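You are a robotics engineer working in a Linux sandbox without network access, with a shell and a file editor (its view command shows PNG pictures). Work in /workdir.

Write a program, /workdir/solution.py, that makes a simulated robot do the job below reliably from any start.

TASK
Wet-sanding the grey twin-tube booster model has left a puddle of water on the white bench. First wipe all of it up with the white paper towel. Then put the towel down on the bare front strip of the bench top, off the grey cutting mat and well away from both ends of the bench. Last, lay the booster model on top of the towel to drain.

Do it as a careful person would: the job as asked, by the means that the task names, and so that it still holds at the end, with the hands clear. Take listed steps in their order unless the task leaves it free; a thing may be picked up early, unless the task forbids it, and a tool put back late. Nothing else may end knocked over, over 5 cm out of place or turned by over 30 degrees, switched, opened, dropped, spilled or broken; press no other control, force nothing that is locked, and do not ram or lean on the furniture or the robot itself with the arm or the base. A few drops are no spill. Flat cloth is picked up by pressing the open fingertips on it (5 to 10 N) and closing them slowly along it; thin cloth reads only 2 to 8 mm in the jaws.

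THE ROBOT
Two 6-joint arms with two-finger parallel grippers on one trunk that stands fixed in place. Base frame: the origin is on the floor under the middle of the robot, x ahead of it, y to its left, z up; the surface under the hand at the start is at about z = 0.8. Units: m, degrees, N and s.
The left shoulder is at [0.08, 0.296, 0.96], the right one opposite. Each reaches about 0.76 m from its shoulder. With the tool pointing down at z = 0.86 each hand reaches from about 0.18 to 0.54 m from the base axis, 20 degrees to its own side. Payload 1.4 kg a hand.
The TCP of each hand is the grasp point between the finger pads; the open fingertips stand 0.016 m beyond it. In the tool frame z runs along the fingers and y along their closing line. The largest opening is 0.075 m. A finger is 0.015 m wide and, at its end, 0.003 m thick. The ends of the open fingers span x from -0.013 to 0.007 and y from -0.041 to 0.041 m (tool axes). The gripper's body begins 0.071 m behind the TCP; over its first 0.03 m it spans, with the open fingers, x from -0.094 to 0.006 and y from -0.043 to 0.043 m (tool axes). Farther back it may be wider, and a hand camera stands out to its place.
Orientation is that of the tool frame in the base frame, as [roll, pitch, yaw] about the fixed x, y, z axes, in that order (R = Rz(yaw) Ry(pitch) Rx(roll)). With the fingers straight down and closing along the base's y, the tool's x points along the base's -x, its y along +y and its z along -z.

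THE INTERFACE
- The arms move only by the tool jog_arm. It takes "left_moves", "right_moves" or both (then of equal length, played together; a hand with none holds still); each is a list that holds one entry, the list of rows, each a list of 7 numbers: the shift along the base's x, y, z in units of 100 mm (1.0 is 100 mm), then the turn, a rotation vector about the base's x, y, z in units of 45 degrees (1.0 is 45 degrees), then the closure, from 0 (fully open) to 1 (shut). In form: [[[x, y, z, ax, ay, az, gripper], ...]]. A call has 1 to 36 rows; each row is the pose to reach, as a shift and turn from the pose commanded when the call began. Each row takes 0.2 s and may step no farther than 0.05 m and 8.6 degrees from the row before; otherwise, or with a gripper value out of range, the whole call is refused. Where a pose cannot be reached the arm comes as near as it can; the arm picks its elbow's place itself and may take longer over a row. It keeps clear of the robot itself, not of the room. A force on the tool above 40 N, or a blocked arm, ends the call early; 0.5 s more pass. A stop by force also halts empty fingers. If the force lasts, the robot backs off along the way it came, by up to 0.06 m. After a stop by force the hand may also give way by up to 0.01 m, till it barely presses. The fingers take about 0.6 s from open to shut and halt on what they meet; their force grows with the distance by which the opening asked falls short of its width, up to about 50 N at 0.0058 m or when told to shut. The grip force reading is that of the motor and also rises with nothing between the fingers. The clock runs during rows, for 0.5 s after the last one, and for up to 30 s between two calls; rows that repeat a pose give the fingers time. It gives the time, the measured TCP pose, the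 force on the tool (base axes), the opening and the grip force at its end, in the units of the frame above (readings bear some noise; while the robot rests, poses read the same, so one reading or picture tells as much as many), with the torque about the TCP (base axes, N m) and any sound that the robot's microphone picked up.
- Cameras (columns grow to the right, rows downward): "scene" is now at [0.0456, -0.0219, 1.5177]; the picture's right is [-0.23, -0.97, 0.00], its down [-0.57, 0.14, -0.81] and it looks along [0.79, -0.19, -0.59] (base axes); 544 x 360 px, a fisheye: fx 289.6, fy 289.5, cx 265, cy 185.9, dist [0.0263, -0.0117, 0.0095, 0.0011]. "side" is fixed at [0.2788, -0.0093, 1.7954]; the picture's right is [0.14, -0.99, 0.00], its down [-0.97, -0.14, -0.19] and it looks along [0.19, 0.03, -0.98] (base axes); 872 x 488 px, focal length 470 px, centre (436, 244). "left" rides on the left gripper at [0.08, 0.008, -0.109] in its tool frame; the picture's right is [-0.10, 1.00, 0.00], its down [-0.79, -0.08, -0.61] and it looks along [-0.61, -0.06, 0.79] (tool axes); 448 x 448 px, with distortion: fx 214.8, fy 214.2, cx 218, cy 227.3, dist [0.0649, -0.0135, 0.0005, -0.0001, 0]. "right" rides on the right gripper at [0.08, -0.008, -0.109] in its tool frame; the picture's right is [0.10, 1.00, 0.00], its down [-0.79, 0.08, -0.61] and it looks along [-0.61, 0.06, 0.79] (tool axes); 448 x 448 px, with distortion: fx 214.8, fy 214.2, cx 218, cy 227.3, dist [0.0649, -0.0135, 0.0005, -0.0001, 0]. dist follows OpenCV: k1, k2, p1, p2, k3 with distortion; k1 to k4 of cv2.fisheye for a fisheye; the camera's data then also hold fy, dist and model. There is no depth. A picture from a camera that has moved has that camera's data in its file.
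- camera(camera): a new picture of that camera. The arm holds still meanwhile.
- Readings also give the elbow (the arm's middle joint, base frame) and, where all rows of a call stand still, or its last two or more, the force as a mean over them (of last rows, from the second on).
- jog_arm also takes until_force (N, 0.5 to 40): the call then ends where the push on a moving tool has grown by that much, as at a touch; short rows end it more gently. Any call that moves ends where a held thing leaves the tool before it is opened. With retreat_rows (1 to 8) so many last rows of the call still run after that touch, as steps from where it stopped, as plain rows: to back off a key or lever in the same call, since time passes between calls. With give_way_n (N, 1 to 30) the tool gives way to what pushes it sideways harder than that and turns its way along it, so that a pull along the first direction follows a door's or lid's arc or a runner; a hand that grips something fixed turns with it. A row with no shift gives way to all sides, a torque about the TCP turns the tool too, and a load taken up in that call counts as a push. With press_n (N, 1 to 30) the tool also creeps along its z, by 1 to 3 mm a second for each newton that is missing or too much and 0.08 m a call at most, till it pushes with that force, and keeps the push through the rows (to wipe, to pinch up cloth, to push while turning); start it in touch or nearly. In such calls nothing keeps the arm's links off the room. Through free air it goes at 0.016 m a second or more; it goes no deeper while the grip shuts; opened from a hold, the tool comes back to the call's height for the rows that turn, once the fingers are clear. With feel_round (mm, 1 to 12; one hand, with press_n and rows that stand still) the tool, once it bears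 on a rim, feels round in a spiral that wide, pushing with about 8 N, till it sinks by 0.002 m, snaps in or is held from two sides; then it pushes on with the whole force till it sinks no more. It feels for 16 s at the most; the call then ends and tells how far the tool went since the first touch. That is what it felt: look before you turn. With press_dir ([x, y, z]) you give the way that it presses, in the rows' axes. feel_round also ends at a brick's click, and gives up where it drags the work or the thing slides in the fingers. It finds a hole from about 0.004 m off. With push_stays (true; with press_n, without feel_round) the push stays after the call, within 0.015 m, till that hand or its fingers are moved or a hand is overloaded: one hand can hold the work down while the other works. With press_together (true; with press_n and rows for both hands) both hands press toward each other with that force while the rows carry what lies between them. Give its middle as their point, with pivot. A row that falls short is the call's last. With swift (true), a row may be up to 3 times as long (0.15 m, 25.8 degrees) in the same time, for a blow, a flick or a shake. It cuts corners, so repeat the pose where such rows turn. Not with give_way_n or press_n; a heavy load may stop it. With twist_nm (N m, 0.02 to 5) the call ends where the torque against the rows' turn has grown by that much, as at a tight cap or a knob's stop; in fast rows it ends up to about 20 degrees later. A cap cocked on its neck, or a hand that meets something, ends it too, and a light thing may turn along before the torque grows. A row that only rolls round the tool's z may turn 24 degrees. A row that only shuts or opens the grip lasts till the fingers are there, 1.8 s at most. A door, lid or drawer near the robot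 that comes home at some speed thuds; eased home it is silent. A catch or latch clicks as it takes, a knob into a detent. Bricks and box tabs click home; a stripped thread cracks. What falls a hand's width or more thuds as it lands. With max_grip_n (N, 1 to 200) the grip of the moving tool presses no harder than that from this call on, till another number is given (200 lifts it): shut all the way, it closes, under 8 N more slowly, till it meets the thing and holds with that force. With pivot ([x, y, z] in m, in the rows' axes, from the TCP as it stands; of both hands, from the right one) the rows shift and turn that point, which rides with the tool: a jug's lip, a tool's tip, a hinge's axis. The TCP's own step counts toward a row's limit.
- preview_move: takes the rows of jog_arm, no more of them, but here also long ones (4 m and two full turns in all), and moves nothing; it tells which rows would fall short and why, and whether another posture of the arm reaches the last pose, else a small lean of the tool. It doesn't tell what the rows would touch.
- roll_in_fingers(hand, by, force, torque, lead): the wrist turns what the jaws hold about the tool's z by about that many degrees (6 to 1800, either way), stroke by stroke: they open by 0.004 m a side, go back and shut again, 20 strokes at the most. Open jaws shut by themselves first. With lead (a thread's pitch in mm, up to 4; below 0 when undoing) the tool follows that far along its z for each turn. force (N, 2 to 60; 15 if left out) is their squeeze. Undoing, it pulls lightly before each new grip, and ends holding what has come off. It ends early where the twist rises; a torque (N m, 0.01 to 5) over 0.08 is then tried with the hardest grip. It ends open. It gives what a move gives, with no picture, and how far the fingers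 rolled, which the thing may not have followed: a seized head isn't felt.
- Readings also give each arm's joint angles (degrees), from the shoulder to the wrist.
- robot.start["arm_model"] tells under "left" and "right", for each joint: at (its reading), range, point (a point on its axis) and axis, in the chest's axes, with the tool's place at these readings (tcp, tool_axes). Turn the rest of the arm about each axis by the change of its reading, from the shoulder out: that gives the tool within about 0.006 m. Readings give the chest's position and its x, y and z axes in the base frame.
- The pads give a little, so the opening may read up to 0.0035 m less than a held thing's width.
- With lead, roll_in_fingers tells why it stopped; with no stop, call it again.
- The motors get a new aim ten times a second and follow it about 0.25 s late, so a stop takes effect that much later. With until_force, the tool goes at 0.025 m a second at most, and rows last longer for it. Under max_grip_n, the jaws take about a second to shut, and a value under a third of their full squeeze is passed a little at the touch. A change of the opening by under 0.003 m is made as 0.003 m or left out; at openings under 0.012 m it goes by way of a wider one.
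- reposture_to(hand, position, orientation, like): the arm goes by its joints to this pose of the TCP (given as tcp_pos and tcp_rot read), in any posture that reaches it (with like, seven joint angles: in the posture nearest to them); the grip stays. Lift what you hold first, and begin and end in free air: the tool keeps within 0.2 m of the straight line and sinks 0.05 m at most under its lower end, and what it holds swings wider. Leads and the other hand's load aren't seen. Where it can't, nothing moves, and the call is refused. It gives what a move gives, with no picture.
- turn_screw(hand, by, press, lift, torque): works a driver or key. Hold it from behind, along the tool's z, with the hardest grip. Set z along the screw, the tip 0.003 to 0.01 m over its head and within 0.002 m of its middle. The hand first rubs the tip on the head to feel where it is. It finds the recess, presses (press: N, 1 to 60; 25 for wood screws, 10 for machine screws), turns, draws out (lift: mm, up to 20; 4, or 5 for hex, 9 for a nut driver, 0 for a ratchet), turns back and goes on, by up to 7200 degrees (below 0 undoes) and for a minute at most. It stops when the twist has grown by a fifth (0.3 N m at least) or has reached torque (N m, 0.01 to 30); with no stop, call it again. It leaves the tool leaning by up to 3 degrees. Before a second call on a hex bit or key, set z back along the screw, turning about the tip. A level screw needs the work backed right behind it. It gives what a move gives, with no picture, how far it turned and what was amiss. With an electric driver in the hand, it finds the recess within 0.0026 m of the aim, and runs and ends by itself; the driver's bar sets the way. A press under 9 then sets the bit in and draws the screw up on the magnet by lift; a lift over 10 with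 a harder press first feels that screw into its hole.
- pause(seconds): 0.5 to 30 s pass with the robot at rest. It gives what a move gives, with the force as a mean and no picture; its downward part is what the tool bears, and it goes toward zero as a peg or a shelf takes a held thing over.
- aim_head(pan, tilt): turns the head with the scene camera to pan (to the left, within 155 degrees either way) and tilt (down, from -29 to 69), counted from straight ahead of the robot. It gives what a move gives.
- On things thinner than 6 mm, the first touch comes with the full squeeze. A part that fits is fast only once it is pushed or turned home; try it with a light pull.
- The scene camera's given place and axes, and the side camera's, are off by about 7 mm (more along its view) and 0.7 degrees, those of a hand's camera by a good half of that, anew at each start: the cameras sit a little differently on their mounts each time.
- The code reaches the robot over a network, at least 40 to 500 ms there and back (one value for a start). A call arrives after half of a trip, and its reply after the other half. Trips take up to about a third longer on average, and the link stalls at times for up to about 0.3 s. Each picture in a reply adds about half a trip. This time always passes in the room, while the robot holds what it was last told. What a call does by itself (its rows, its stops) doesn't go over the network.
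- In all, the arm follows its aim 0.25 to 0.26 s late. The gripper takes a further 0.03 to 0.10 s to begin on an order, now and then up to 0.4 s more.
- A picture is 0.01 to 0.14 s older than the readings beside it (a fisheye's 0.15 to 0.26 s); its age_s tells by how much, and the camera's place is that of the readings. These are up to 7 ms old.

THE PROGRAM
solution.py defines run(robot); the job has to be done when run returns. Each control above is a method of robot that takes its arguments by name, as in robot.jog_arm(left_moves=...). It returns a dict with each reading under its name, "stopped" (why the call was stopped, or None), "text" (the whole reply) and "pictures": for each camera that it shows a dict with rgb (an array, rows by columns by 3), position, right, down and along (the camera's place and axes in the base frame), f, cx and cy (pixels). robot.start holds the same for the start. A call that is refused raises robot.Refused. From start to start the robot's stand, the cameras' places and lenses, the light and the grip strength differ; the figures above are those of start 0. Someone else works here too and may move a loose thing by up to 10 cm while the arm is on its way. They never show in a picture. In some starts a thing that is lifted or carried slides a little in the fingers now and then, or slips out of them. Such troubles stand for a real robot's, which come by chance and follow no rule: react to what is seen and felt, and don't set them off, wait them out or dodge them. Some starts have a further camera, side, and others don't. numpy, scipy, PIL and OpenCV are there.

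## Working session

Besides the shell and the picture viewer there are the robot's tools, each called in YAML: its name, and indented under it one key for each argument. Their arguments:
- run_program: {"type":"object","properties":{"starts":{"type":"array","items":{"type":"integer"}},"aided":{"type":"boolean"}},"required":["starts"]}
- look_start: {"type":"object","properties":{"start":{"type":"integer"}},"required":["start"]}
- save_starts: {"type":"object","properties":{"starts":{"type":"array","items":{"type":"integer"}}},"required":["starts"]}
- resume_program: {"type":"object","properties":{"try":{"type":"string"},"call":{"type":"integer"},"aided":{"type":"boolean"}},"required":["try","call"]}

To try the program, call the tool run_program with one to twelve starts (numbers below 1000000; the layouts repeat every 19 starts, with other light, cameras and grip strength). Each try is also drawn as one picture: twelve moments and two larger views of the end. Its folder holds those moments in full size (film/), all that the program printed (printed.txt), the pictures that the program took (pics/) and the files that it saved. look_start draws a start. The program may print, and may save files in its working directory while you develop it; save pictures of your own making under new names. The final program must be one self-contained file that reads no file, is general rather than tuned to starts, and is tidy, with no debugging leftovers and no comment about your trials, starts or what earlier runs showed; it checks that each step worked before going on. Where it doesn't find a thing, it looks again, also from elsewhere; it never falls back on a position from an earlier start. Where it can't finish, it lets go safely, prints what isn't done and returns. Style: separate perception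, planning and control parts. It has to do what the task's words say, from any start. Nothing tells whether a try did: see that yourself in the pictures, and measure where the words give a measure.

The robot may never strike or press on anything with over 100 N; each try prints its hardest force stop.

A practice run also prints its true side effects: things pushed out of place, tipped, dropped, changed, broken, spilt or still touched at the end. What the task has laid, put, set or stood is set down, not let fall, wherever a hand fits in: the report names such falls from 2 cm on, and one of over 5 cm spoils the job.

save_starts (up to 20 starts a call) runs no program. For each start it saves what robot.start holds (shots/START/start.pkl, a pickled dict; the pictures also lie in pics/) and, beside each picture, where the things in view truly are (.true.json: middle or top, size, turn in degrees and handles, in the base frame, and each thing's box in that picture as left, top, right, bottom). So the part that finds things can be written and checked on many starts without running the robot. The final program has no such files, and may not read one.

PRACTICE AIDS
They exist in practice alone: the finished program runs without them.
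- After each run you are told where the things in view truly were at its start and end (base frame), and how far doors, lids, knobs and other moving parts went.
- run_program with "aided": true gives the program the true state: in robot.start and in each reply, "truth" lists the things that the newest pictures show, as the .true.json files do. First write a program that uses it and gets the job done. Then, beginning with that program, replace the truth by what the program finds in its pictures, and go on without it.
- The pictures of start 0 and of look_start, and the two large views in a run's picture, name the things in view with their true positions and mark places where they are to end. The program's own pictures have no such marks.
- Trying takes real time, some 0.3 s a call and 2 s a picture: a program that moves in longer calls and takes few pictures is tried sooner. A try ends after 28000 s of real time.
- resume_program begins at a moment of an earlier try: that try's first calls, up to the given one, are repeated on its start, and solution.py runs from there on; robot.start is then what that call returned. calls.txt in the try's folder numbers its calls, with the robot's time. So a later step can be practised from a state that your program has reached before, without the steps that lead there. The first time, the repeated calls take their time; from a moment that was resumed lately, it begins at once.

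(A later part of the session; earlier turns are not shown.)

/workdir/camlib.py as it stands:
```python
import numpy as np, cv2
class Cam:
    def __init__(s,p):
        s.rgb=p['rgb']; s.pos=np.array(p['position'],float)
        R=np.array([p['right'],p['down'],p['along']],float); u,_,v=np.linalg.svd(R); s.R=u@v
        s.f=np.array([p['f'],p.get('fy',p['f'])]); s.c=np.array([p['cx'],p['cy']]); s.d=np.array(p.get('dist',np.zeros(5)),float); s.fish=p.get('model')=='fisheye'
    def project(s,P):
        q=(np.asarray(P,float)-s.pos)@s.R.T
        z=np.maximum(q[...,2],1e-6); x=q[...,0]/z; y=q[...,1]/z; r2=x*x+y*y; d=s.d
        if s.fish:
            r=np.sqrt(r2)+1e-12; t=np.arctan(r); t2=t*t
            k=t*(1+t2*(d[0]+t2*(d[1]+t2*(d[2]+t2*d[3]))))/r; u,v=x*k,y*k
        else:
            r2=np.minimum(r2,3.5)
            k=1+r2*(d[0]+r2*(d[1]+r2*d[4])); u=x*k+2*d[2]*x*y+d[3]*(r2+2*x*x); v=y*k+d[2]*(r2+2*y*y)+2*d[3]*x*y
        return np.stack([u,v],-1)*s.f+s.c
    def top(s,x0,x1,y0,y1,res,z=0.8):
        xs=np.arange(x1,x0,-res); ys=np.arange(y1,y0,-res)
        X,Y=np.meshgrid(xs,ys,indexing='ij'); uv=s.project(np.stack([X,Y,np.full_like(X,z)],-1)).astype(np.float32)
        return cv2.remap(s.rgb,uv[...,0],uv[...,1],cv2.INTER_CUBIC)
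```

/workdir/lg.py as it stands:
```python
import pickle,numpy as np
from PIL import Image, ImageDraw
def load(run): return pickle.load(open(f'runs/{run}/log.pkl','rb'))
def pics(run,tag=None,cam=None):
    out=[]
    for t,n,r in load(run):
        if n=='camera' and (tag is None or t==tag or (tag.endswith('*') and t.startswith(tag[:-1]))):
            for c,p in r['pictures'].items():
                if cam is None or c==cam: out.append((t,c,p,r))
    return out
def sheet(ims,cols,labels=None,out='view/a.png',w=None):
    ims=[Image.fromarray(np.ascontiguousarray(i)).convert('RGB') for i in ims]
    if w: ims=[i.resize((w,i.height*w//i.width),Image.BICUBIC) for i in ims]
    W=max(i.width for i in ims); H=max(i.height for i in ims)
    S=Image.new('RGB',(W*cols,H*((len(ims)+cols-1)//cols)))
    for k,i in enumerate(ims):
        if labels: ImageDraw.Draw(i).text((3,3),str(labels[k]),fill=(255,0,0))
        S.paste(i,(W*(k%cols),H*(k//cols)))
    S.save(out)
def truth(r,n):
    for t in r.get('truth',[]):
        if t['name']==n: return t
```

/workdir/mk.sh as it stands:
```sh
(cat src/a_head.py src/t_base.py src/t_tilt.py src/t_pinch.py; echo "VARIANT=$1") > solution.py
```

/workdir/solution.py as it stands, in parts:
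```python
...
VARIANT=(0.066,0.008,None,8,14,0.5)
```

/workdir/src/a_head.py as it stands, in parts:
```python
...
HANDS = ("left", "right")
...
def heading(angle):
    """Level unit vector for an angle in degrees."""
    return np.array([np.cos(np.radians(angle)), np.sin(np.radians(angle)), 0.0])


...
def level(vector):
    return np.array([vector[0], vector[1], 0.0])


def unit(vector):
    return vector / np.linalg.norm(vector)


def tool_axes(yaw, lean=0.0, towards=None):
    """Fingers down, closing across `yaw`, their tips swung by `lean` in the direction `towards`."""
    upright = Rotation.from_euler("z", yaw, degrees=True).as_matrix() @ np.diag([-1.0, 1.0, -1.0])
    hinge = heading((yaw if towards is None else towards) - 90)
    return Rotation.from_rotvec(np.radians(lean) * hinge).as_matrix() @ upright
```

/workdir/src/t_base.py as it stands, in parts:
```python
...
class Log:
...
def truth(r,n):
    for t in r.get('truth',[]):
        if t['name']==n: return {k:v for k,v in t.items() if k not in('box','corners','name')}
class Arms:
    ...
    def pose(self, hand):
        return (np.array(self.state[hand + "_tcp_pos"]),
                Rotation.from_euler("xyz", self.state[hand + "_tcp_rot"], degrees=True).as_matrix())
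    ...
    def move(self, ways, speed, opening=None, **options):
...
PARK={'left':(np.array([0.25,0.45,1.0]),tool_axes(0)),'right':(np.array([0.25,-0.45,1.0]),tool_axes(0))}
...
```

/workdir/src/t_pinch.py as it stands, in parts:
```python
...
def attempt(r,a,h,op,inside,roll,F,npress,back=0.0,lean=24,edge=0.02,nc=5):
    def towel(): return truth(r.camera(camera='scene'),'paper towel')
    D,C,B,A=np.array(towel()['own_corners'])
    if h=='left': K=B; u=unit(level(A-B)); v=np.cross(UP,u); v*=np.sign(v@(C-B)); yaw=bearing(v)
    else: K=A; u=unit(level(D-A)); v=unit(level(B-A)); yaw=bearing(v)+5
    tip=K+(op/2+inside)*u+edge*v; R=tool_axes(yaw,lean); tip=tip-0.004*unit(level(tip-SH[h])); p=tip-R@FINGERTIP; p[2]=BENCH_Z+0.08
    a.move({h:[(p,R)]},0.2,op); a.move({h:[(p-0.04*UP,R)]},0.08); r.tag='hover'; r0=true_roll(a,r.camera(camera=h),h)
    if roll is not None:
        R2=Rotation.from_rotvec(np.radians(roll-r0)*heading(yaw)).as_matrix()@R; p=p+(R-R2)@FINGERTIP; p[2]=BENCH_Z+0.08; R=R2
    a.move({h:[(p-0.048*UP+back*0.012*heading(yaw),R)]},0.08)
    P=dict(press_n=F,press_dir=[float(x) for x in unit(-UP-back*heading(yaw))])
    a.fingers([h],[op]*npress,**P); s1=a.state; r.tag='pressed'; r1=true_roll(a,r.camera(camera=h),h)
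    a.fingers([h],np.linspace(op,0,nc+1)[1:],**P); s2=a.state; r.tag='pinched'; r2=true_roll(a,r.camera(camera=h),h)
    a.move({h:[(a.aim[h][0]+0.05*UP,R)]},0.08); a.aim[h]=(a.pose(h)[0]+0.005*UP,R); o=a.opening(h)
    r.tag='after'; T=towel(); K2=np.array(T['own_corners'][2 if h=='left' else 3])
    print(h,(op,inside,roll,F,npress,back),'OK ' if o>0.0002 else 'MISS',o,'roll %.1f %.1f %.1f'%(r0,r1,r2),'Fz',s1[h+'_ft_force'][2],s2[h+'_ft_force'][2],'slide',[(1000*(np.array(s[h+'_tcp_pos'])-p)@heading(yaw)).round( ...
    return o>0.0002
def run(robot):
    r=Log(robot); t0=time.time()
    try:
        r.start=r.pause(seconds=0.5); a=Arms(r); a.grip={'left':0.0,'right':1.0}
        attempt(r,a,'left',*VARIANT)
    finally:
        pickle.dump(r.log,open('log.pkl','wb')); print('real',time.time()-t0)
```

resume_program:
  try: "015_start30"
  call: 13
  aided: true

```text
start 30: the program ran to its end; ended at 35 s after 12 calls; force stops 0; side effects: paper towel is still touched; paper towel was laid on the spill, not wiped over it; picture: runs/020_start30/film.png
truly, at the start (base frame, m): paper towel middle [0.61, -0.11, 0.802], its own corners [[0.475, -0.196, 0.803], [0.754, -0.179, 0.803], [0.745, -0.024, 0.802], [0.466, -0.041, 0.803]], 100% lying open; bench front top [0.345, 0.0, 0.8], turned -90.0 degrees; twin booster model middle [0.603, 0.096, 0.818], turned -126.0 degrees; display base middle [0.58, -0.275, 0.81], turned -90.0 degrees; curled sandpaper middle [0.66, 0.073, 0.804], its own corners [[0.66, 0.102, 0.802], [0.634, 0.062, 0.802], [0.661, 0.044, 0.802], [0.687, 0.085, 0.802]], 100% lying open; wide brush middle [0.593, -0.367, 0.804], turned 1.0 degrees; unpainted model wing middle [0.55, 0.425, 0.802], turned -95.0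 degrees; cutting mat middle [0.672, 0.051, 0.801], turned -90.0 degrees; black clamp handle middle [0.625, 0.355, 0.807], turned to -0.0 degrees (shut 0.0, open 40.0); round brush middle [0.601, -0.394, 0.804], turned 4.0 degrees; spring clamp middle [0.637, 0.367, 0.807], turned -52.0 degrees
truly, at the end (base frame, m): paper towel middle [0.371, -0.197, 0.805], its own corners [[0.312, -0.342, 0.804], [0.522, -0.159, 0.806], [0.406, -0.072, 0.801], [0.245, -0.251, 0.814]], 89% lying open; bench front top [0.345, 0.0, 0.8], turned -90.0 degrees; twin booster model middle [0.603, 0.096, 0.818], turned -126.0 degrees; display base middle [0.58, -0.275, 0.81], turned -90.0 degrees; cutting mat middle [0.672, 0.051, 0.801], turned -90.0 degrees; curled sandpaper middle [0.66, 0.073, 0.804], its own corners [[0.66, 0.102, 0.802], [0.634, 0.062, 0.802], [0.661, 0.044, 0.802], [0.687, 0.085, 0.802]], 100% lying open; wide brush middle [0.593, -0.367, 0.804], turned 1.0 degrees; round brush middle [0.601, -0.394, 0.804], turned 4.0 degrees; water cup middle [0.767, 0.04, 0.821], turned -90.0 degrees; fine brush middle [0.61, -0.427, 0.804], turned 7.0 degrees
truly, parts that move: black clamp handle turns from 0 (shut) to 40 (open) degrees: -0 at the start, -0 to -0 on the way, -0 at the end; shaker switch turns from -13 (shut) to 13 (open) degrees: -13 at the start, -13 to -13 on the way, -13 at the end; booth fan switch turns from -13 (shut) to 13 (open) degrees: -13 at the start, -13 to -13 on the way, -13 at the end
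left (0.066, 0.008, None, 8, 14, 0.5) OK  0.0016 roll -2.1 -1.7 -1.0 Fz 6.7 8.7 slide [np.float64(10.0), np.float64(14.0)] dt 3.2 dK [-38.  -8.   1.] 0.89
real 53.30807638168335
```

```bash
cd /workdir && cat > t.py <<'E'
from lg import *
from camlib import Cam
import sys
ims=[];lab=[]
for run in sys.argv[1:]:
    for tag in('pressed','pinched'):
        for t,c,p,r in pics(run,tag,'left'):
            ims.append(p['rgb'][120:290,100:340]); lab.append(run+t)
    t,c,p,r=pics(run,'after')[-1]; ims.append(Cam(p).top(0.2,0.55,-0.42,0.05,0.002)); lab.append('after')
sheet(ims,6 if len(ims)>9 else 3,lab,w=315 if len(ims)>9 else 420)
E
cp t.py vp.py; python t.py 018_start30 019_start30 020_start30
```

```text
(no output)
```

View /workdir/view/a.png

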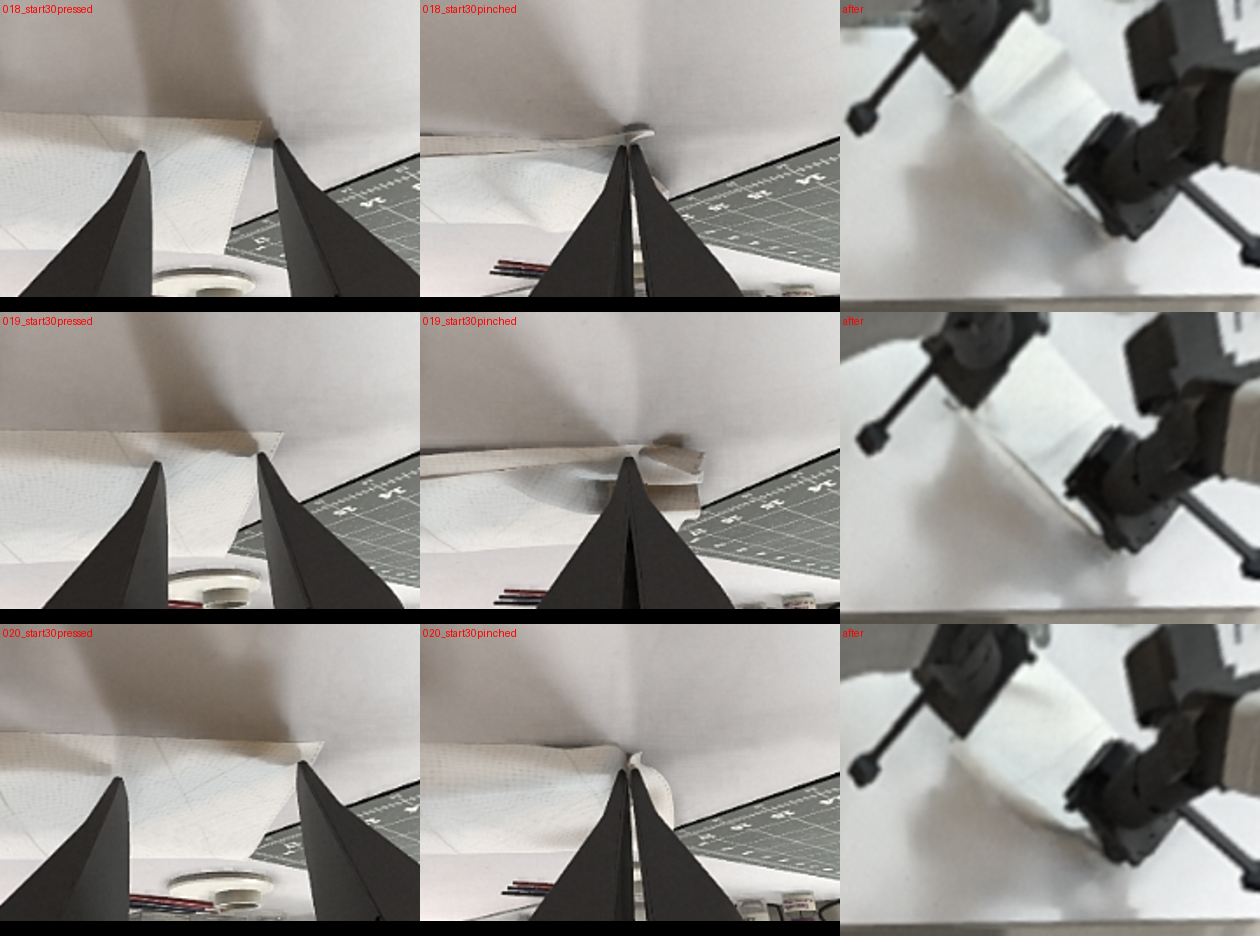

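```bash
cd /workdir && python - <<'E'
s=open('src/t_pinch.py').read()
s=s[:s.index('def run(robot)')]+'''def run(robot):
    r=Log(robot); t0=time.time()
    try:
        a=Arms(r); a.move({h:[PARK[h]] for h in HANDS},0.22,0.0); a.state=r.aim_head(pan=0,tilt=52)
        if attempt(r,a,'right',*VARIANT[0],lean=20):
            p=a.pose('right')[0]
            a.move({'right':[(np.array([p[0]-0.085,p[1]-0.09,0.828]),tool_axes(25,15)),(np.array([0.26,p[1]-0.18,0.828]),tool_axes(50,10))]},0.075)
            attempt(r,a,'left',*VARIANT[1])
    finally:
        pickle.dump(r.log,open('log.pkl','wb')); print('real',round(time.time()-t0))
'''
s=s.replace("[(1000*(np.array(s[h+'_tcp_pos'])-p)@heading(yaw)).round() for","[round(1000*(np.array(s[h+'_tcp_pos'])-p)@heading(yaw)) for").replace("back*0.012*heading","back*0.004*heading")
open('src/t_pinch.py','w').write(s)
E
sh mk.sh "[(0.042,0.008,-0.5,7,14,0.5),(0.060,0.002,-1.5,7,14,0.6)]"
```

```text
(no output)
```

run_program:
  starts: [21,27,31,33,20,22,23,26]
  aided: true

```text
start 21: the program ran to its end; ended at 42 s after 25 calls; force stops 0; side effects: paper towel is still touched; paper towel was laid on the spill, not wiped over it; picture: runs/021_start21/film.png
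truly, at the start (base frame, m): paper towel middle [0.61, -0.11, 0.802], its own corners [[0.475, -0.196, 0.803], [0.754, -0.179, 0.803], [0.745, -0.024, 0.802], [0.466, -0.041, 0.803]], 100% lying open; bench front top [0.345, 0.0, 0.8], turned -90.0 degrees; twin booster model middle [0.603, 0.097, 0.818], turned -126.0 degrees; unpainted model wing middle [0.55, 0.425, 0.802], turned -95.0 degrees; black clamp handle middle [0.625, 0.355, 0.807], turned to -0.0 degrees (shut 0.0, open 40.0); spring clamp middle [0.637, 0.367, 0.807], turned -52.0 degrees; flat sandpaper middle [0.656, 0.351, 0.8], its own corners [[0.629, 0.366, 0.8], [0.651, 0.321, 0.8], [0.682, 0.337, 0.8], [0.66, 0.381, 0.8]], 100% lying open; curled sandpaper middle [0.66, 0.073, 0.804], its own corners [[0.66, 0.102, 0.802], [0.634, 0.062, 0.802], [0.661, 0.045, 0.802], [0.687, 0.085, 0.802]], 100% lying open; stirring stick middle [0.515, 0.52, 0.801], turned -87.0 degrees; display base middle [0.58, -0.275, 0.81], turned -90.0 degrees; cutting mat middle [0.672, 0.051, 0.801], turned -90.0 degrees
truly, at the end (base frame, m): paper towel middle [0.372, -0.176, 0.804], its own corners [[0.332, -0.326, 0.804], [0.512, -0.113, 0.804], [0.399, -0.066, 0.8], [0.261, -0.242, 0.804]], 73% lying open; bench front top [0.345, 0.0, 0.8], turned -90.0 degrees; twin booster model middle [0.603, 0.097, 0.818], turned -126.0 degrees; display base middle [0.58, -0.275, 0.81], turned -90.0 degrees; curled sandpaper middle [0.66, 0.073, 0.804], its own corners [[0.66, 0.102, 0.802], [0.634, 0.062, 0.802], [0.661, 0.045, 0.802], [0.687, 0.085, 0.802]], 100% lying open; cutting mat middle [0.672, 0.051, 0.801], turned -90.0 degrees; wide brush middle [0.593, -0.366, 0.804], turned 1.0 degrees; round brush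 middle [0.601, -0.394, 0.804], turned 4.0 degrees; fine brush middle [0.61, -0.427, 0.804], turned 7.0 degrees; water cup middle [0.767, 0.04, 0.821], turned -90.0 degrees; booth fan switch middle [0.604, -0.486, 0.831], turned to -13.0 degrees (shut -13.0, open 13.0); booth light switch middle [0.604, -0.514, 0.831], turned to -13.0 degrees (shut -13.0, open 13.0)
truly, parts that move: black clamp handle turns from 0 (shut) to 40 (open) degrees: -0 at the start, -0 to -0 on the way, -0 at the end; vice jaw slides from 0 (shut) to 80 (open) mm: 0 at the start, 0 to 0 on the way, 0 at the end; vice screw bar turns from 0 (shut) to 200 (open) degrees: 0 at the start, 0 to 0 on the way, 0 at the end; booth fan switch turns from -13 (shut) to 13 (open) degrees: -13 at the start, -13 to -13 on the way, -13 at the end; booth light switch turns from -13 (shut) to 13 (open) degrees: -13 at the start, -13 to -13 on the way, -13 at the end
right (0.042, 0.008, -0.5, 7, 14, 0.5) OK  0.0016 roll 0.0 0.5 0.4 Fz 8.3 10.1 slide [-1, 2] dt 3.0 dK [-18. -33.   0.] 0.95
left (0.06, 0.002, -1.5, 7, 14, 0.6) OK  0.0016 roll 2.3 -0.9 -1.8 Fz 7.2 10.6 slide [-3, 2] dt 7.7 dK [-41.  -9.   0.] 0.73
real 147

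start 27: the program ran to its end; ended at 46 s after 25 calls; force stops 0; side effects: paper towel is still touched; paper towel was laid on the spill, not wiped over it; picture: runs/021_start27/film.png
truly, at the start (base frame, m): paper towel middle [0.61, -0.11, 0.802], its own corners [[0.475, -0.196, 0.803], [0.754, -0.179, 0.803], [0.745, -0.024, 0.802], [0.466, -0.041, 0.803]], 100% lying open; bench front top [0.345, 0.0, 0.8], turned -90.0 degrees; twin booster model middle [0.603, 0.096, 0.818], turned -126.0 degrees; display base middle [0.58, -0.275, 0.81], turned -90.0 degrees; curled sandpaper middle [0.66, 0.073, 0.804], its own corners [[0.66, 0.102, 0.802], [0.634, 0.062, 0.802], [0.661, 0.044, 0.802], [0.687, 0.085, 0.802]], 100% lying open; unpainted model wing middle [0.55, 0.425, 0.802], turned -95.0 degrees; black clamp handle middle [0.625, 0.355, 0.807], turned to -0.0 degrees (shut 0.0, open 40.0); cutting mat middle [0.672, 0.051, 0.801], turned -90.0 degrees; spring clamp middle [0.637, 0.367, 0.807], turned -52.0 degrees
truly, at the end (base frame, m): paper towel middle [0.375, -0.184, 0.803], its own corners [[0.339, -0.337, 0.804], [0.519, -0.124, 0.806], [0.398, -0.061, 0.8], [0.259, -0.248, 0.804]], 81% lying open; bench front top [0.345, 0.0, 0.8], turned -90.0 degrees; twin booster model middle [0.603, 0.096, 0.818], turned -126.0 degrees; display base middle [0.58, -0.275, 0.81], turned -90.0 degrees; curled sandpaper middle [0.66, 0.073, 0.804], its own corners [[0.66, 0.102, 0.802], [0.634, 0.062, 0.802], [0.661, 0.044, 0.802], [0.687, 0.085, 0.802]], 100% lying open; cutting mat middle [0.672, 0.051, 0.801], turned -90.0 degrees; wide brush middle [0.593, -0.367, 0.804], turned 1.0 degrees; round brush middle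 [0.601, -0.394, 0.804], turned 4.0 degrees; fine brush middle [0.61, -0.427, 0.804], turned 7.0 degrees; water cup middle [0.767, 0.04, 0.821], turned -90.0 degrees
truly, parts that move: black clamp handle turns from 0 (shut) to 40 (open) degrees: -0 at the start, -0 to -0 on the way, -0 at the end; vice jaw slides from 0 (shut) to 80 (open) mm: 0 at the start, 0 to 0 on the way, 0 at the end; vice screw bar turns from 0 (shut) to 200 (open) degrees: 0 at the start, 0 to 0 on the way, 0 at the end; booth fan switch turns from -13 (shut) to 13 (open) degrees: -13 at the start, -13 to -13 on the way, -13 at the end; booth light switch turns from -13 (shut) to 13 (open) degrees: -13 at the start, -13 to -13 on the way, -13 at the end; shaker switch turns from -13 (shut) to 13 (open) degrees: -13 at the start, -13 to -13 on the way, -13 at the end
right (0.042, 0.008, -0.5, 7, 14, 0.5) OK  0.0016 roll -2.3 -1.8 -0.9 Fz 7.8 8.5 slide [-3, 1] dt 3.4 dK [-12. -27.   6.] 0.97
left (0.06, 0.002, -1.5, 7, 14, 0.6) OK  0.0016 roll 1.9 -0.9 -1.5 Fz 6.3 9.8 slide [-2, 3] dt 5.7 dK [-41.  -2.   0.] 0.81
real 131

start 31: the program ran to its end; ended at 53 s after 25 calls; force stops 0; side effects: paper towel is still touched; paper towel was laid on the spill, not wiped over it; picture: runs/021_start31/film.png
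truly, at the start (base frame, m): paper towel middle [0.61, -0.06, 0.802], its own corners [[0.475, -0.146, 0.803], [0.754, -0.129, 0.803], [0.745, 0.026, 0.802], [0.466, 0.009, 0.803]], 100% lying open; bench front top [0.345, 0.05, 0.8], turned -90.0 degrees; twin booster model middle [0.603, 0.146, 0.818], turned -126.0 degrees; display base middle [0.58, -0.225, 0.81], turned -90.0 degrees; curled sandpaper middle [0.66, 0.123, 0.804], its own corners [[0.66, 0.152, 0.802], [0.634, 0.112, 0.802], [0.661, 0.094, 0.802], [0.687, 0.135, 0.802]], 100% lying open; cutting mat middle [0.672, 0.101, 0.801], turned -90.0 degrees
truly, at the end (base frame, m): paper towel middle [0.37, -0.129, 0.805], its own corners [[0.335, -0.278, 0.804], [0.502, -0.067, 0.83], [0.391, -0.016, 0.8], [0.258, -0.193, 0.803]], 69% lying open; bench front top [0.345, 0.05, 0.8], turned -90.0 degrees; twin booster model middle [0.603, 0.146, 0.818], turned -126.0 degrees; display base middle [0.58, -0.225, 0.81], turned -90.0 degrees; curled sandpaper middle [0.66, 0.123, 0.804], its own corners [[0.66, 0.152, 0.802], [0.634, 0.112, 0.802], [0.661, 0.094, 0.802], [0.687, 0.135, 0.802]], 100% lying open; cutting mat middle [0.672, 0.101, 0.801], turned -90.0 degrees; wide brush middle [0.593, -0.317, 0.804], turned 1.0 degrees; round brush middle [0.601, -0.344, 0.804], turned 4.0 degrees; fine brush middle [0.61, -0.377, 0.804], turned 7.0 degrees; water cup middle [0.767, 0.09, 0.821], turned -90.0 degrees; booth fan switch middle [0.604, -0.436, 0.831], turned to -13.0 degrees (shut -13.0, open 13.0); booth light switch middle [0.604, -0.464, 0.831], turned to -13.0 degrees (shut -13.0, open 13.0)
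truly, parts that move: vice jaw slides from 0 (shut) to 80 (open) mm: 0 at the start, 0 to 0 on the way, 0 at the end; vice screw bar turns from 0 (shut) to 200 (open) degrees: 0 at the start, 0 to 0 on the way, 0 at the end; booth fan switch turns from -13 (shut) to 13 (open) degrees: -13 at the start, -13 to -13 on the way, -13 at the end; booth light switch turns from -13 (shut) to 13 (open) degrees: -13 at the start, -13 to -13 on the way, -13 at the end; black clamp handle turns from 0 (shut) to 40 (open) degrees: -0 at the start, -0 to -0 on the way, -0 at the end
right (0.042, 0.008, -0.5, 7, 14, 0.5) OK  0.0015 roll 1.4 -1.9 0.2 Fz 8.7 9.0 slide [-2, 0] dt 3.6 dK [-18. -35.   2.] 0.97
left (0.06, 0.002, -1.5, 7, 14, 0.6) OK  0.0019 roll 3.2 0.6 -0.3 Fz 4.2 11.3 slide [-3, 7] dt 13.1 dK [-37.  -7.   0.] 0.69
real 168

start 33: the program ran to its end; ended at 44 s after 25 calls; force stops 0; side effects: paper towel is still touched; paper towel was laid on the spill, not wiped over it; picture: runs/021_start33/film.png
truly, at the start (base frame, m): paper towel middle [0.61, -0.11, 0.802], its own corners [[0.475, -0.196, 0.803], [0.754, -0.179, 0.803], [0.745, -0.024, 0.802], [0.466, -0.041, 0.803]], 100% lying open; bench front top [0.345, 0.0, 0.8], turned -90.0 degrees; twin booster model middle [0.603, 0.097, 0.818], turned -126.0 degrees; unpainted model wing middle [0.55, 0.425, 0.802], turned -95.0 degrees; curled sandpaper middle [0.66, 0.073, 0.804], its own corners [[0.66, 0.102, 0.802], [0.634, 0.062, 0.802], [0.661, 0.045, 0.802], [0.687, 0.085, 0.802]], 100% lying open; display base middle [0.58, -0.275, 0.81], turned -90.0 degrees; black clamp handle middle [0.625, 0.355, 0.807], turned to -0.0 degrees (shut 0.0, open 40.0); cutting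 mat middle [0.672, 0.051, 0.801], turned -90.0 degrees; spring clamp middle [0.637, 0.367, 0.807], turned -52.0 degrees
truly, at the end (base frame, m): paper towel middle [0.372, -0.184, 0.805], its own corners [[0.329, -0.33, 0.804], [0.509, -0.156, 0.803], [0.411, -0.063, 0.8], [0.259, -0.249, 0.813]], 73% lying open; bench front top [0.345, 0.0, 0.8], turned -90.0 degrees; twin booster model middle [0.603, 0.097, 0.818], turned -126.0 degrees; display base middle [0.58, -0.275, 0.81], turned -90.0 degrees; curled sandpaper middle [0.66, 0.073, 0.804], its own corners [[0.66, 0.102, 0.802], [0.634, 0.062, 0.802], [0.661, 0.045, 0.802], [0.687, 0.085, 0.802]], 100% lying open; cutting mat middle [0.672, 0.051, 0.801], turned -90.0 degrees; wide brush middle [0.593, -0.366, 0.804], turned 1.0 degrees; round brush middle [0.601, -0.394, 0.804], turned 4.0 degrees; water cup middle [0.767, 0.04, 0.821], turned -90.0 degrees; fine brush middle [0.61, -0.427, 0.804], turned 7.0 degrees; booth fan switch middle [0.604, -0.486, 0.831], turned to -13.0 degrees (shut -13.0, open 13.0); booth light switch middle [0.604, -0.514, 0.831], turned to -13.0 degrees (shut -13.0, open 13.0)
truly, parts that move: black clamp handle turns from 0 (shut) to 40 (open) degrees: -0 at the start, -0 to -0 on the way, -0 at the end; vice jaw slides from 0 (shut) to 80 (open) mm: 0 at the start, 0 to 0 on the way, 0 at the end; vice screw bar turns from 0 (shut) to 200 (open) degrees: 0 at the start, 0 to 0 on the way, 0 at the end; booth fan switch turns from -13 (shut) to 13 (open) degrees: -13 at the start, -13 to -13 on the way, -13 at the end; booth light switch turns from -13 (shut) to 13 (open) degrees: -13 at the start, -13 to -13 on the way, -13 at the end; shaker switch turns from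 -13 (shut) to 13 (open) degrees: -13 at the start, -13 to -13 on the way, -13 at the end
right (0.042, 0.008, -0.5, 7, 14, 0.5) OK  0.0017 roll 0.8 -0.3 0.1 Fz 6.3 9.4 slide [0, 3] dt 2.6 dK [-15. -29.   0.] 0.94
left (0.06, 0.002, -1.5, 7, 14, 0.6) MISS 0.0 roll -0.6 -1.0 -1.1 Fz 6.3 10.9 slide [-1, 5] dt 12.3 dK [-35.  -7.   0.] 0.73
real 127

start 20: the program ran to its end; ended at 45 s after 25 calls; force stops 0; side effects: paper towel is still touched; paper towel was laid on the spill, not wiped over it; picture: runs/021_start20/film.png
truly, at the start (base frame, m): paper towel middle [0.61, -0.16, 0.802], its own corners [[0.475, -0.246, 0.803], [0.754, -0.229, 0.803], [0.745, -0.074, 0.802], [0.466, -0.091, 0.803]], 100% lying open; bench front top [0.345, -0.05, 0.8], turned -90.0 degrees; twin booster model middle [0.603, 0.046, 0.818], turned -126.0 degrees; display base middle [0.58, -0.325, 0.81], turned -90.0 degrees; unpainted model wing middle [0.55, 0.375, 0.802], turned -95.0 degrees; black clamp handle middle [0.625, 0.305, 0.807], turned to -0.0 degrees (shut 0.0, open 40.0); curled sandpaper middle [0.66, 0.023, 0.804], its own corners [[0.66, 0.052, 0.802], [0.634, 0.012, 0.802], [0.661, -0.006, 0.802], [0.687, 0.035, 0.802]], 100% lying open; cutting mat middle [0.672, 0.001, 0.801], turned -90.0 degrees; spring clamp middle [0.637, 0.317, 0.807], turned -52.0 degrees; flat sandpaper middle [0.656, 0.301, 0.8], its own corners [[0.629, 0.316, 0.8], [0.651, 0.271, 0.8], [0.682, 0.286, 0.8], [0.66, 0.331, 0.8]], 100% lying open; stirring stick middle [0.515, 0.47, 0.801], turned -87.0 degrees
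truly, at the end (base frame, m): paper towel middle [0.374, -0.219, 0.805], its own corners [[0.341, -0.37, 0.804], [0.512, -0.159, 0.807], [0.4, -0.112, 0.801], [0.266, -0.285, 0.814]], 72% lying open; bench front top [0.345, -0.05, 0.8], turned -90.0 degrees; twin booster model middle [0.603, 0.046, 0.818], turned -126.0 degrees; display base middle [0.58, -0.325, 0.81], turned -90.0 degrees; curled sandpaper middle [0.66, 0.023, 0.804], its own corners [[0.66, 0.052, 0.802], [0.634, 0.012, 0.802], [0.661, -0.006, 0.802], [0.687, 0.035, 0.802]], 100% lying open; cutting mat middle [0.672, 0.001, 0.801], turned -90.0 degrees; wide brush middle [0.593, -0.417, 0.804], turned 1.0 degrees; round brush middle [0.601, -0.444, 0.804], turned 4.0 degrees; water cup middle [0.767, -0.01, 0.821], turned -90.0 degrees; fine brush middle [0.61, -0.477, 0.804], turned 7.0 degrees
truly, parts that move: black clamp handle turns from 0 (shut) to 40 (open) degrees: -0 at the start, -0 to -0 on the way, -0 at the end; vice jaw slides from 0 (shut) to 80 (open) mm: 0 at the start, 0 to 0 on the way, 0 at the end
right (0.042, 0.008, -0.5, 7, 14, 0.5) OK  0.0012 roll 1.1 -0.4 -0.5 Fz 6.7 10.3 slide [-4, 2] dt 7.3 dK [-14. -22.   7.] 0.97
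left (0.06, 0.002, -1.5, 7, 14, 0.6) OK  0.0015 roll -1.1 1.1 -2.4 Fz 6.2 9.6 slide [-5, -1] dt 7.7 dK [-42. -14.   1.] 0.72
real 126

start 22: the program ran to its end; ended at 43 s after 25 calls; force stops 0; side effects: paper towel is still touched; paper towel was laid on the spill, not wiped over it; picture: runs/021_start22/film.png
truly, at the start (base frame, m): paper towel middle [0.61, -0.06, 0.802], its own corners [[0.475, -0.146, 0.803], [0.754, -0.129, 0.803], [0.745, 0.026, 0.802], [0.466, 0.009, 0.803]], 100% lying open; bench front top [0.345, 0.05, 0.8], turned -90.0 degrees; twin booster model middle [0.603, 0.147, 0.818], turned -126.0 degrees; display base middle [0.58, -0.225, 0.81], turned -90.0 degrees; curled sandpaper middle [0.66, 0.123, 0.804], its own corners [[0.66, 0.152, 0.802], [0.634, 0.112, 0.802], [0.661, 0.095, 0.802], [0.687, 0.135, 0.802]], 100% lying open
truly, at the end (base frame, m): paper towel middle [0.371, -0.137, 0.803], its own corners [[0.321, -0.287, 0.804], [0.522, -0.093, 0.805], [0.408, -0.003, 0.801], [0.254, -0.203, 0.812]], 92% lying open; bench front top [0.345, 0.05, 0.8], turned -90.0 degrees; twin booster model middle [0.603, 0.147, 0.818], turned -126.0 degrees; display base middle [0.58, -0.225, 0.81], turned -90.0 degrees; curled sandpaper middle [0.66, 0.123, 0.804], its own corners [[0.66, 0.152, 0.802], [0.634, 0.112, 0.802], [0.661, 0.095, 0.802], [0.687, 0.135, 0.802]], 100% lying open; cutting mat middle [0.672, 0.101, 0.801], turned -90.0 degrees; wide brush middle [0.593, -0.316, 0.804], turned 1.0 degrees; round brush middle [0.601, -0.344, 0.804], turned 4.0 degrees; water cup middle [0.767, 0.09, 0.821], turned -90.0 degrees; fine brush middle [0.61, -0.377, 0.804], turned 7.0 degrees
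truly, parts that move: vice jaw slides from 0 (shut) to 80 (open) mm: 0 at the start, 0 to 0 on the way, 0 at the end; vice screw bar turns from 0 (shut) to 200 (open) degrees: 0 at the start, 0 to 0 on the way, 0 at the end; booth light switch turns from -13 (shut) to 13 (open) degrees: -13 at the start, -13 to -13 on the way, -13 at the end; booth fan switch turns from -13 (shut) to 13 (open) degrees: -13 at the start, -13 to -13 on the way, -13 at the end; black clamp handle turns from 0 (shut) to 40 (open) degrees: -0 at the start, -0 to -0 on the way, -0 at the end
right (0.042, 0.008, -0.5, 7, 14, 0.5) OK  0.0016 roll -0.2 -0.2 -0.5 Fz 6.6 9.9 slide [-5, 2] dt 8.4 dK [-14. -29.  -3.] 0.95
left (0.06, 0.002, -1.5, 7, 14, 0.6) MISS 0.0 roll 2.7 -1.3 -1.6 Fz 7.4 8.6 slide [0, 3] dt 3.8 dK [-29.  -4.   1.] 0.92
real 115

start 23: the program ran to its end; ended at 48 s after 25 calls; force stops 0; side effects: paper towel is still touched; paper towel was laid on the spill, not wiped over it; picture: runs/021_start23/film.png
truly, at the start (base frame, m): paper towel middle [0.61, -0.16, 0.802], its own corners [[0.475, -0.246, 0.803], [0.754, -0.229, 0.803], [0.745, -0.074, 0.802], [0.466, -0.091, 0.803]], 100% lying open; bench front top [0.345, -0.05, 0.8], turned -90.0 degrees; twin booster model middle [0.603, 0.046, 0.818], turned -126.0 degrees; display base middle [0.58, -0.325, 0.81], turned -90.0 degrees; unpainted model wing middle [0.55, 0.375, 0.802], turned -95.0 degrees; black clamp handle middle [0.625, 0.305, 0.807], turned to -0.0 degrees (shut 0.0, open 40.0); spring clamp middle [0.637, 0.317, 0.807], turned -52.0 degrees; curled sandpaper middle [0.66, 0.023, 0.804], its own corners [[0.66, 0.052, 0.802], [0.634, 0.012, 0.802], [0.661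, -0.006, 0.802], [0.687, 0.035, 0.802]], 100% lying open; stirring stick middle [0.515, 0.47, 0.801], turned -87.0 degrees; flat sandpaper middle [0.656, 0.301, 0.8], its own corners [[0.629, 0.316, 0.8], [0.651, 0.271, 0.8], [0.682, 0.286, 0.8], [0.66, 0.331, 0.8]], 100% lying open; wide brush middle [0.593, -0.417, 0.804], turned 1.0 degrees; cutting mat middle [0.672, 0.001, 0.801], turned -90.0 degrees
truly, at the end (base frame, m): paper towel middle [0.373, -0.226, 0.805], its own corners [[0.331, -0.374, 0.804], [0.515, -0.178, 0.806], [0.405, -0.119, 0.8], [0.263, -0.292, 0.808]], 71% lying open; bench front top [0.345, -0.05, 0.8], turned -90.0 degrees; twin booster model middle [0.603, 0.046, 0.818], turned -126.0 degrees; display base middle [0.58, -0.325, 0.81], turned -90.0 degrees; curled sandpaper middle [0.66, 0.023, 0.804], its own corners [[0.66, 0.052, 0.802], [0.634, 0.012, 0.802], [0.661, -0.006, 0.802], [0.687, 0.035, 0.802]], 100% lying open; cutting mat middle [0.672, 0.001, 0.801], turned -90.0 degrees; wide brush middle [0.593, -0.417, 0.804], turned 1.0 degrees; round brush middle [0.601, -0.444, 0.804], turned 4.0 degrees; water cup middle [0.767, -0.01, 0.821], turned -90.0 degrees; fine brush middle [0.61, -0.477, 0.804], turned 7.0 degrees; booth fan switch middle [0.604, -0.536, 0.831], turned to -13.0 degrees (shut -13.0, open 13.0); booth light switch middle [0.604, -0.564, 0.831], turned to -13.0 degrees (shut -13.0, open 13.0)
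truly, parts that move: black clamp handle turns from 0 (shut) to 40 (open) degrees: -0 at the start, -0 to -0 on the way, -0 at the end; booth fan switch turns from -13 (shut) to 13 (open) degrees: -13 at the start, -13 to -13 on the way, -13 at the end; shaker switch turns from -13 (shut) to 13 (open) degrees: -13 at the start, -13 to -13 on the way, -13 at the end; booth light switch turns from -13 (shut) to 13 (open) degrees: -13 at the start, -13 to -13 on the way, -13 at the end; vice jaw slides from 0 (shut) to 80 (open) mm: 0 at the start, 0 to 0 on the way, 0 at the end; vice screw bar turns from 0 (shut) to 200 (open) degrees: 0 at the start, 0 to 0 on the way, 0 at the end
right (0.042, 0.008, -0.5, 7, 14, 0.5) OK  0.0015 roll -0.0 -0.5 0.2 Fz 7.6 10.4 slide [-4, 2] dt 3.0 dK [-14. -29.   6.] 0.94
left (0.06, 0.002, -1.5, 7, 14, 0.6) OK  0.0019 roll -3.0 -2.0 -2.7 Fz 6.3 9.4 slide [-4, 2] dt 13.6 dK [-39. -15.   0.] 0.71
real 154

start 26: the program ran to its end; ended at 47 s after 25 calls; force stops 0; side effects: paper towel is still touched; paper towel was laid on the spill, not wiped over it; picture: runs/021_start26/film.png
truly, at the start (base frame, m): paper towel middle [0.61, -0.16, 0.802], its own corners [[0.475, -0.246, 0.803], [0.754, -0.229, 0.803], [0.745, -0.074, 0.802], [0.466, -0.091, 0.803]], 100% lying open; bench front top [0.345, -0.05, 0.8], turned -90.0 degrees; twin booster model middle [0.603, 0.046, 0.818], turned -126.0 degrees; display base middle [0.58, -0.325, 0.81], turned -90.0 degrees; unpainted model wing middle [0.55, 0.375, 0.802], turned -95.0 degrees; black clamp handle middle [0.625, 0.305, 0.807], turned to -0.0 degrees (shut 0.0, open 40.0); spring clamp middle [0.637, 0.317, 0.807], turned -52.0 degrees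; stirring stick middle [0.515, 0.47, 0.801], turned -87.0 degrees; curled sandpaper middle [0.66, 0.023, 0.804], its own corners [[0.66, 0.052, 0.802], [0.634, 0.012, 0.802], [0.661, -0.006, 0.802], [0.687, 0.035, 0.802]], 100% lying open; cutting mat middle [0.672, 0.001, 0.801], turned -90.0 degrees; flat sandpaper middle [0.656, 0.301, 0.8], its own corners [[0.629, 0.316, 0.8], [0.651, 0.271, 0.8], [0.682, 0.286, 0.8], [0.66, 0.331, 0.8]], 100% lying open
truly, at the end (base frame, m): paper towel middle [0.37, -0.235, 0.804], its own corners [[0.322, -0.384, 0.809], [0.518, -0.186, 0.805], [0.404, -0.102, 0.8], [0.253, -0.302, 0.809]], 84% lying open; bench front top [0.345, -0.05, 0.8], turned -90.0 degrees; twin booster model middle [0.603, 0.046, 0.818], turned -126.0 degrees; display base middle [0.58, -0.325, 0.81], turned -90.0 degrees; curled sandpaper middle [0.66, 0.023, 0.804], its own corners [[0.66, 0.052, 0.802], [0.634, 0.012, 0.802], [0.661, -0.006, 0.802], [0.687, 0.035, 0.802]], 100% lying open; cutting mat middle [0.672, 0.001, 0.801], turned -90.0 degrees; wide brush middle [0.593, -0.417, 0.804], turned 1.0 degrees; round brush middle [0.601, -0.444, 0.804], turned 4.0 degrees; water cup middle [0.767, -0.01, 0.821], turned -90.0 degrees; fine brush middle [0.61, -0.477, 0.804], turned 7.0 degrees; booth fan switch middle [0.604, -0.536, 0.831], turned to -13.0 degrees (shut -13.0, open 13.0); booth light switch middle [0.604, -0.564, 0.831], turned to -13.0 degrees (shut -13.0, open 13.0)
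truly, parts that move: black clamp handle turns from 0 (shut) to 40 (open) degrees: -0 at the start, -0 to -0 on the way, -0 at the end; booth fan switch turns from -13 (shut) to 13 (open) degrees: -13 at the start, -13 to -13 on the way, -13 at the end; shaker switch turns from -13 (shut) to 13 (open) degrees: -13 at the start, -13 to -13 on the way, -13 at the end; booth light switch turns from -13 (shut) to 13 (open) degrees: -13 at the start, -13 to -13 on the way, -13 at the end; vice jaw slides from 0 (shut) to 80 (open) mm: 0 at the start, 0 to 0 on the way, 0 at the end; vice screw bar turns from 0 (shut) to 200 (open) degrees: 0 at the start, 0 to 0 on the way, 0 at the end
right (0.042, 0.008, -0.5, 7, 14, 0.5) OK  0.0017 roll 0.2 0.2 0.2 Fz 7.8 11.1 slide [-3, 3] dt 7.9 dK [-18. -33.   1.] 0.95
left (0.06, 0.002, -1.5, 7, 14, 0.6) MISS 0.0 roll 2.5 -3.2 -3.3 Fz 6.6 9.2 slide [-2, 1] dt 4.5 dK [-33.   3.   0.] 0.84
real 133
```

```bash
cd /workdir && cat > t.py <<'E'
from lg import *
ims=[];lab=[]
for s in (33,22,26,21,27,23):
  run='021_start%d'%s
  for h in('left','right'):
    for tag in('pressed','pinched'):
        for t,c,p,r in pics(run,tag,h):
            if h=='left' or tag=='pinched': ims.append(p['rgb'][120:290,100:340]); lab.append(run[4:]+h+t)
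sheet(ims,6,lab,w=315)
E
python t.py; head -15 runs/021_start22/calls.txt | tr '\n' ';'
```

```text
1 2.4 s jog_arm;2 3.7 s aim_head;3 3.8 s camera;4 7.1 s jog_arm;5 8.3 s jog_arm;6 8.4 s camera;7 9.5 s jog_arm;8 12.9 s jog_arm;9 13.1 s camera;10 21.3 s jog_arm;11 21.4 s camera;12 23.1 s jog_arm;13 23.2 s camera;14 27.7 s jog_arm;15 27.9 s camera;
```

View /workdir/view/a.png

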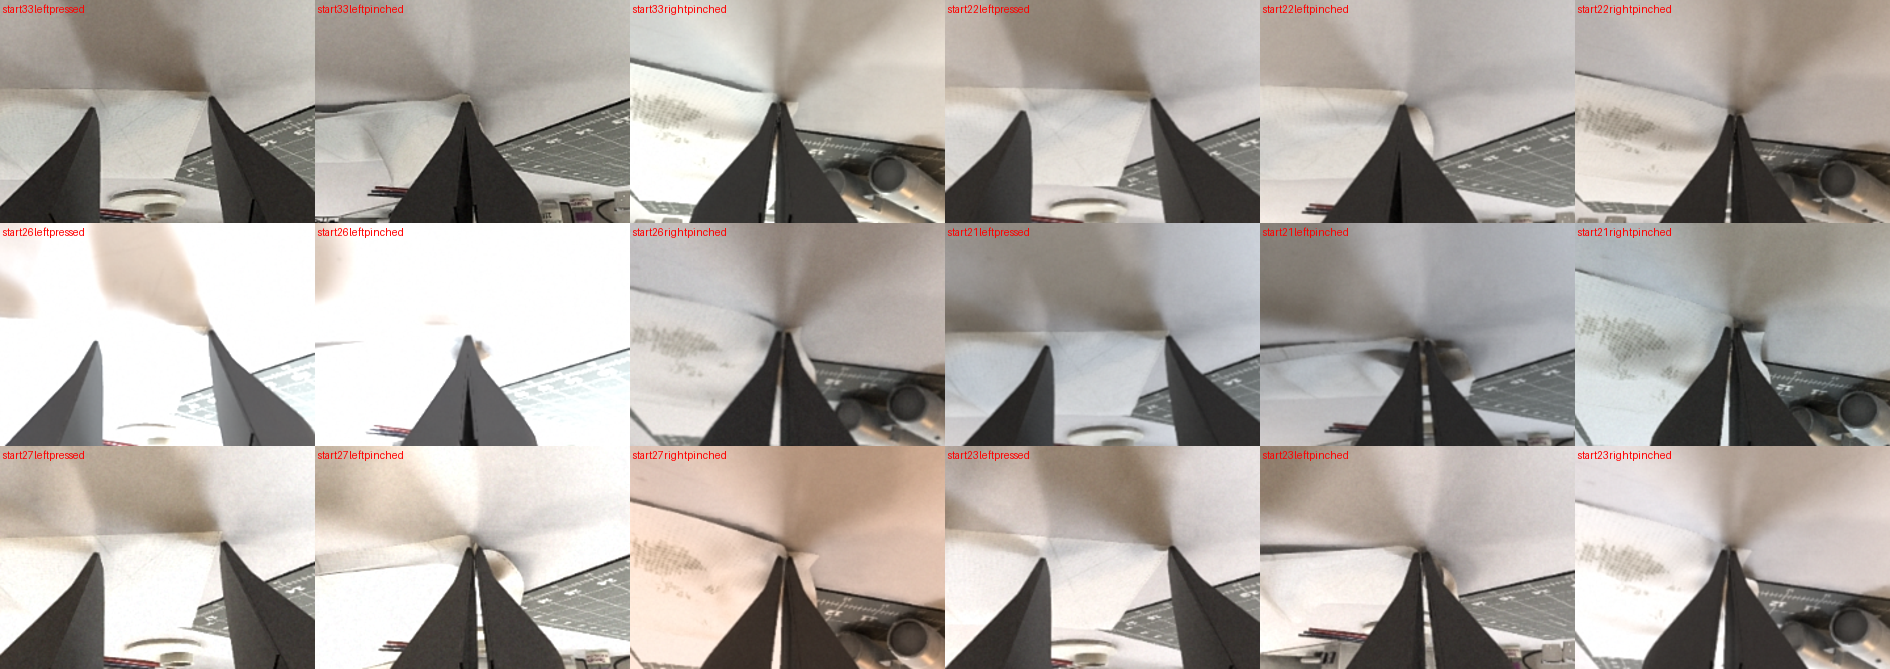

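```bash
cd /workdir && cp src/t_pinch.py src/t_pinch_full.py && python - <<'E'
s=open('src/t_pinch.py').read()
s=s[:s.index('def run(robot)')]+'''def run(robot):
    r=Log(robot); t0=time.time()
    try:
        r.start=r.pause(seconds=0.5); a=Arms(r); a.grip={'left':0.0,'right':1.0}
        D,C,B,A=np.array(truth(r.camera(camera='scene'),'paper towel')['own_corners'])
        a.move({'right':[(a.aim['right'][0]+VARIANT[0]*unit(level(B-A)),a.aim['right'][1])]},0.05)
        attempt(r,a,'left',*VARIANT[1],**VARIANT[2])
    finally:
        pickle.dump(r.log,open('log.pkl','wb')); print('real',round(time.time()-t0))
'''
open('src/t_pinch.py','w').write(s)
E
sh mk.sh "[0.04,(0.050,0.008,0,6,14,0.6),dict(nc=8)]"
```

```text
(no output)
```

resume_program:
  try: "021_start22"
  call: 14
  aided: true

```text
start 22: the program ran to its end; ended at 47 s after 14 calls; force stops 0; side effects: paper towel is still touched; paper towel was laid on the spill, not wiped over it; picture: runs/022_start22/film.png
truly, at the start (base frame, m): paper towel middle [0.61, -0.06, 0.802], its own corners [[0.475, -0.146, 0.803], [0.754, -0.129, 0.803], [0.745, 0.026, 0.802], [0.466, 0.009, 0.803]], 100% lying open; bench front top [0.345, 0.05, 0.8], turned -90.0 degrees; twin booster model middle [0.603, 0.147, 0.818], turned -126.0 degrees; display base middle [0.58, -0.225, 0.81], turned -90.0 degrees; curled sandpaper middle [0.66, 0.123, 0.804], its own corners [[0.66, 0.152, 0.802], [0.634, 0.112, 0.802], [0.661, 0.095, 0.802], [0.687, 0.135, 0.802]], 100% lying open
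truly, at the end (base frame, m): paper towel middle [0.396, -0.104, 0.806], its own corners [[0.347, -0.251, 0.804], [0.536, -0.046, 0.803], [0.428, 0.004, 0.804], [0.28, -0.173, 0.814]], 72% lying open; bench front top [0.345, 0.05, 0.8], turned -90.0 degrees; twin booster model middle [0.603, 0.147, 0.818], turned -126.0 degrees; curled sandpaper middle [0.66, 0.123, 0.804], its own corners [[0.66, 0.152, 0.802], [0.634, 0.112, 0.802], [0.661, 0.095, 0.802], [0.687, 0.135, 0.802]], 100% lying open; cutting mat middle [0.672, 0.101, 0.801], turned -90.0 degrees; display base middle [0.58, -0.225, 0.81], turned -90.0 degrees; wide brush middle [0.593, -0.316, 0.804], turned 1.0 degrees; water cup middle [0.767, 0.09, 0.821], turned -90.0 degrees; round brush middle [0.601, -0.344, 0.804], turned 4.0 degrees; fine brush middle [0.61, -0.377, 0.804], turned 7.0 degrees; black clamp handle middle [0.625, 0.405, 0.807], turned to -0.0 degrees (shut 0.0, open 40.0); primer jar middle [0.778, 0.286, 0.83], turned -73.0 degrees
truly, parts that move: vice jaw slides from 0 (shut) to 80 (open) mm: 0 at the start, 0 to 0 on the way, 0 at the end; vice screw bar turns from 0 (shut) to 200 (open) degrees: 0 at the start, 0 to 0 on the way, 0 at the end; booth light switch turns from -13 (shut) to 13 (open) degrees: -13 at the start, -13 to -13 on the way, -13 at the end; booth fan switch turns from -13 (shut) to 13 (open) degrees: -13 at the start, -13 to -13 on the way, -13 at the end; black clamp handle turns from 0 (shut) to 40 (open) degrees: -0 at the start, -0 to -0 on the way, -0 at the end
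left (0.05, 0.008, 0, 6, 14, 0.6) OK  0.0018 roll 2.3 2.1 -0.4 Fz 6.6 9.0 slide [0, 4] dt 4.6 dK [-41.  -3.   4.] 0.72
real 73
```

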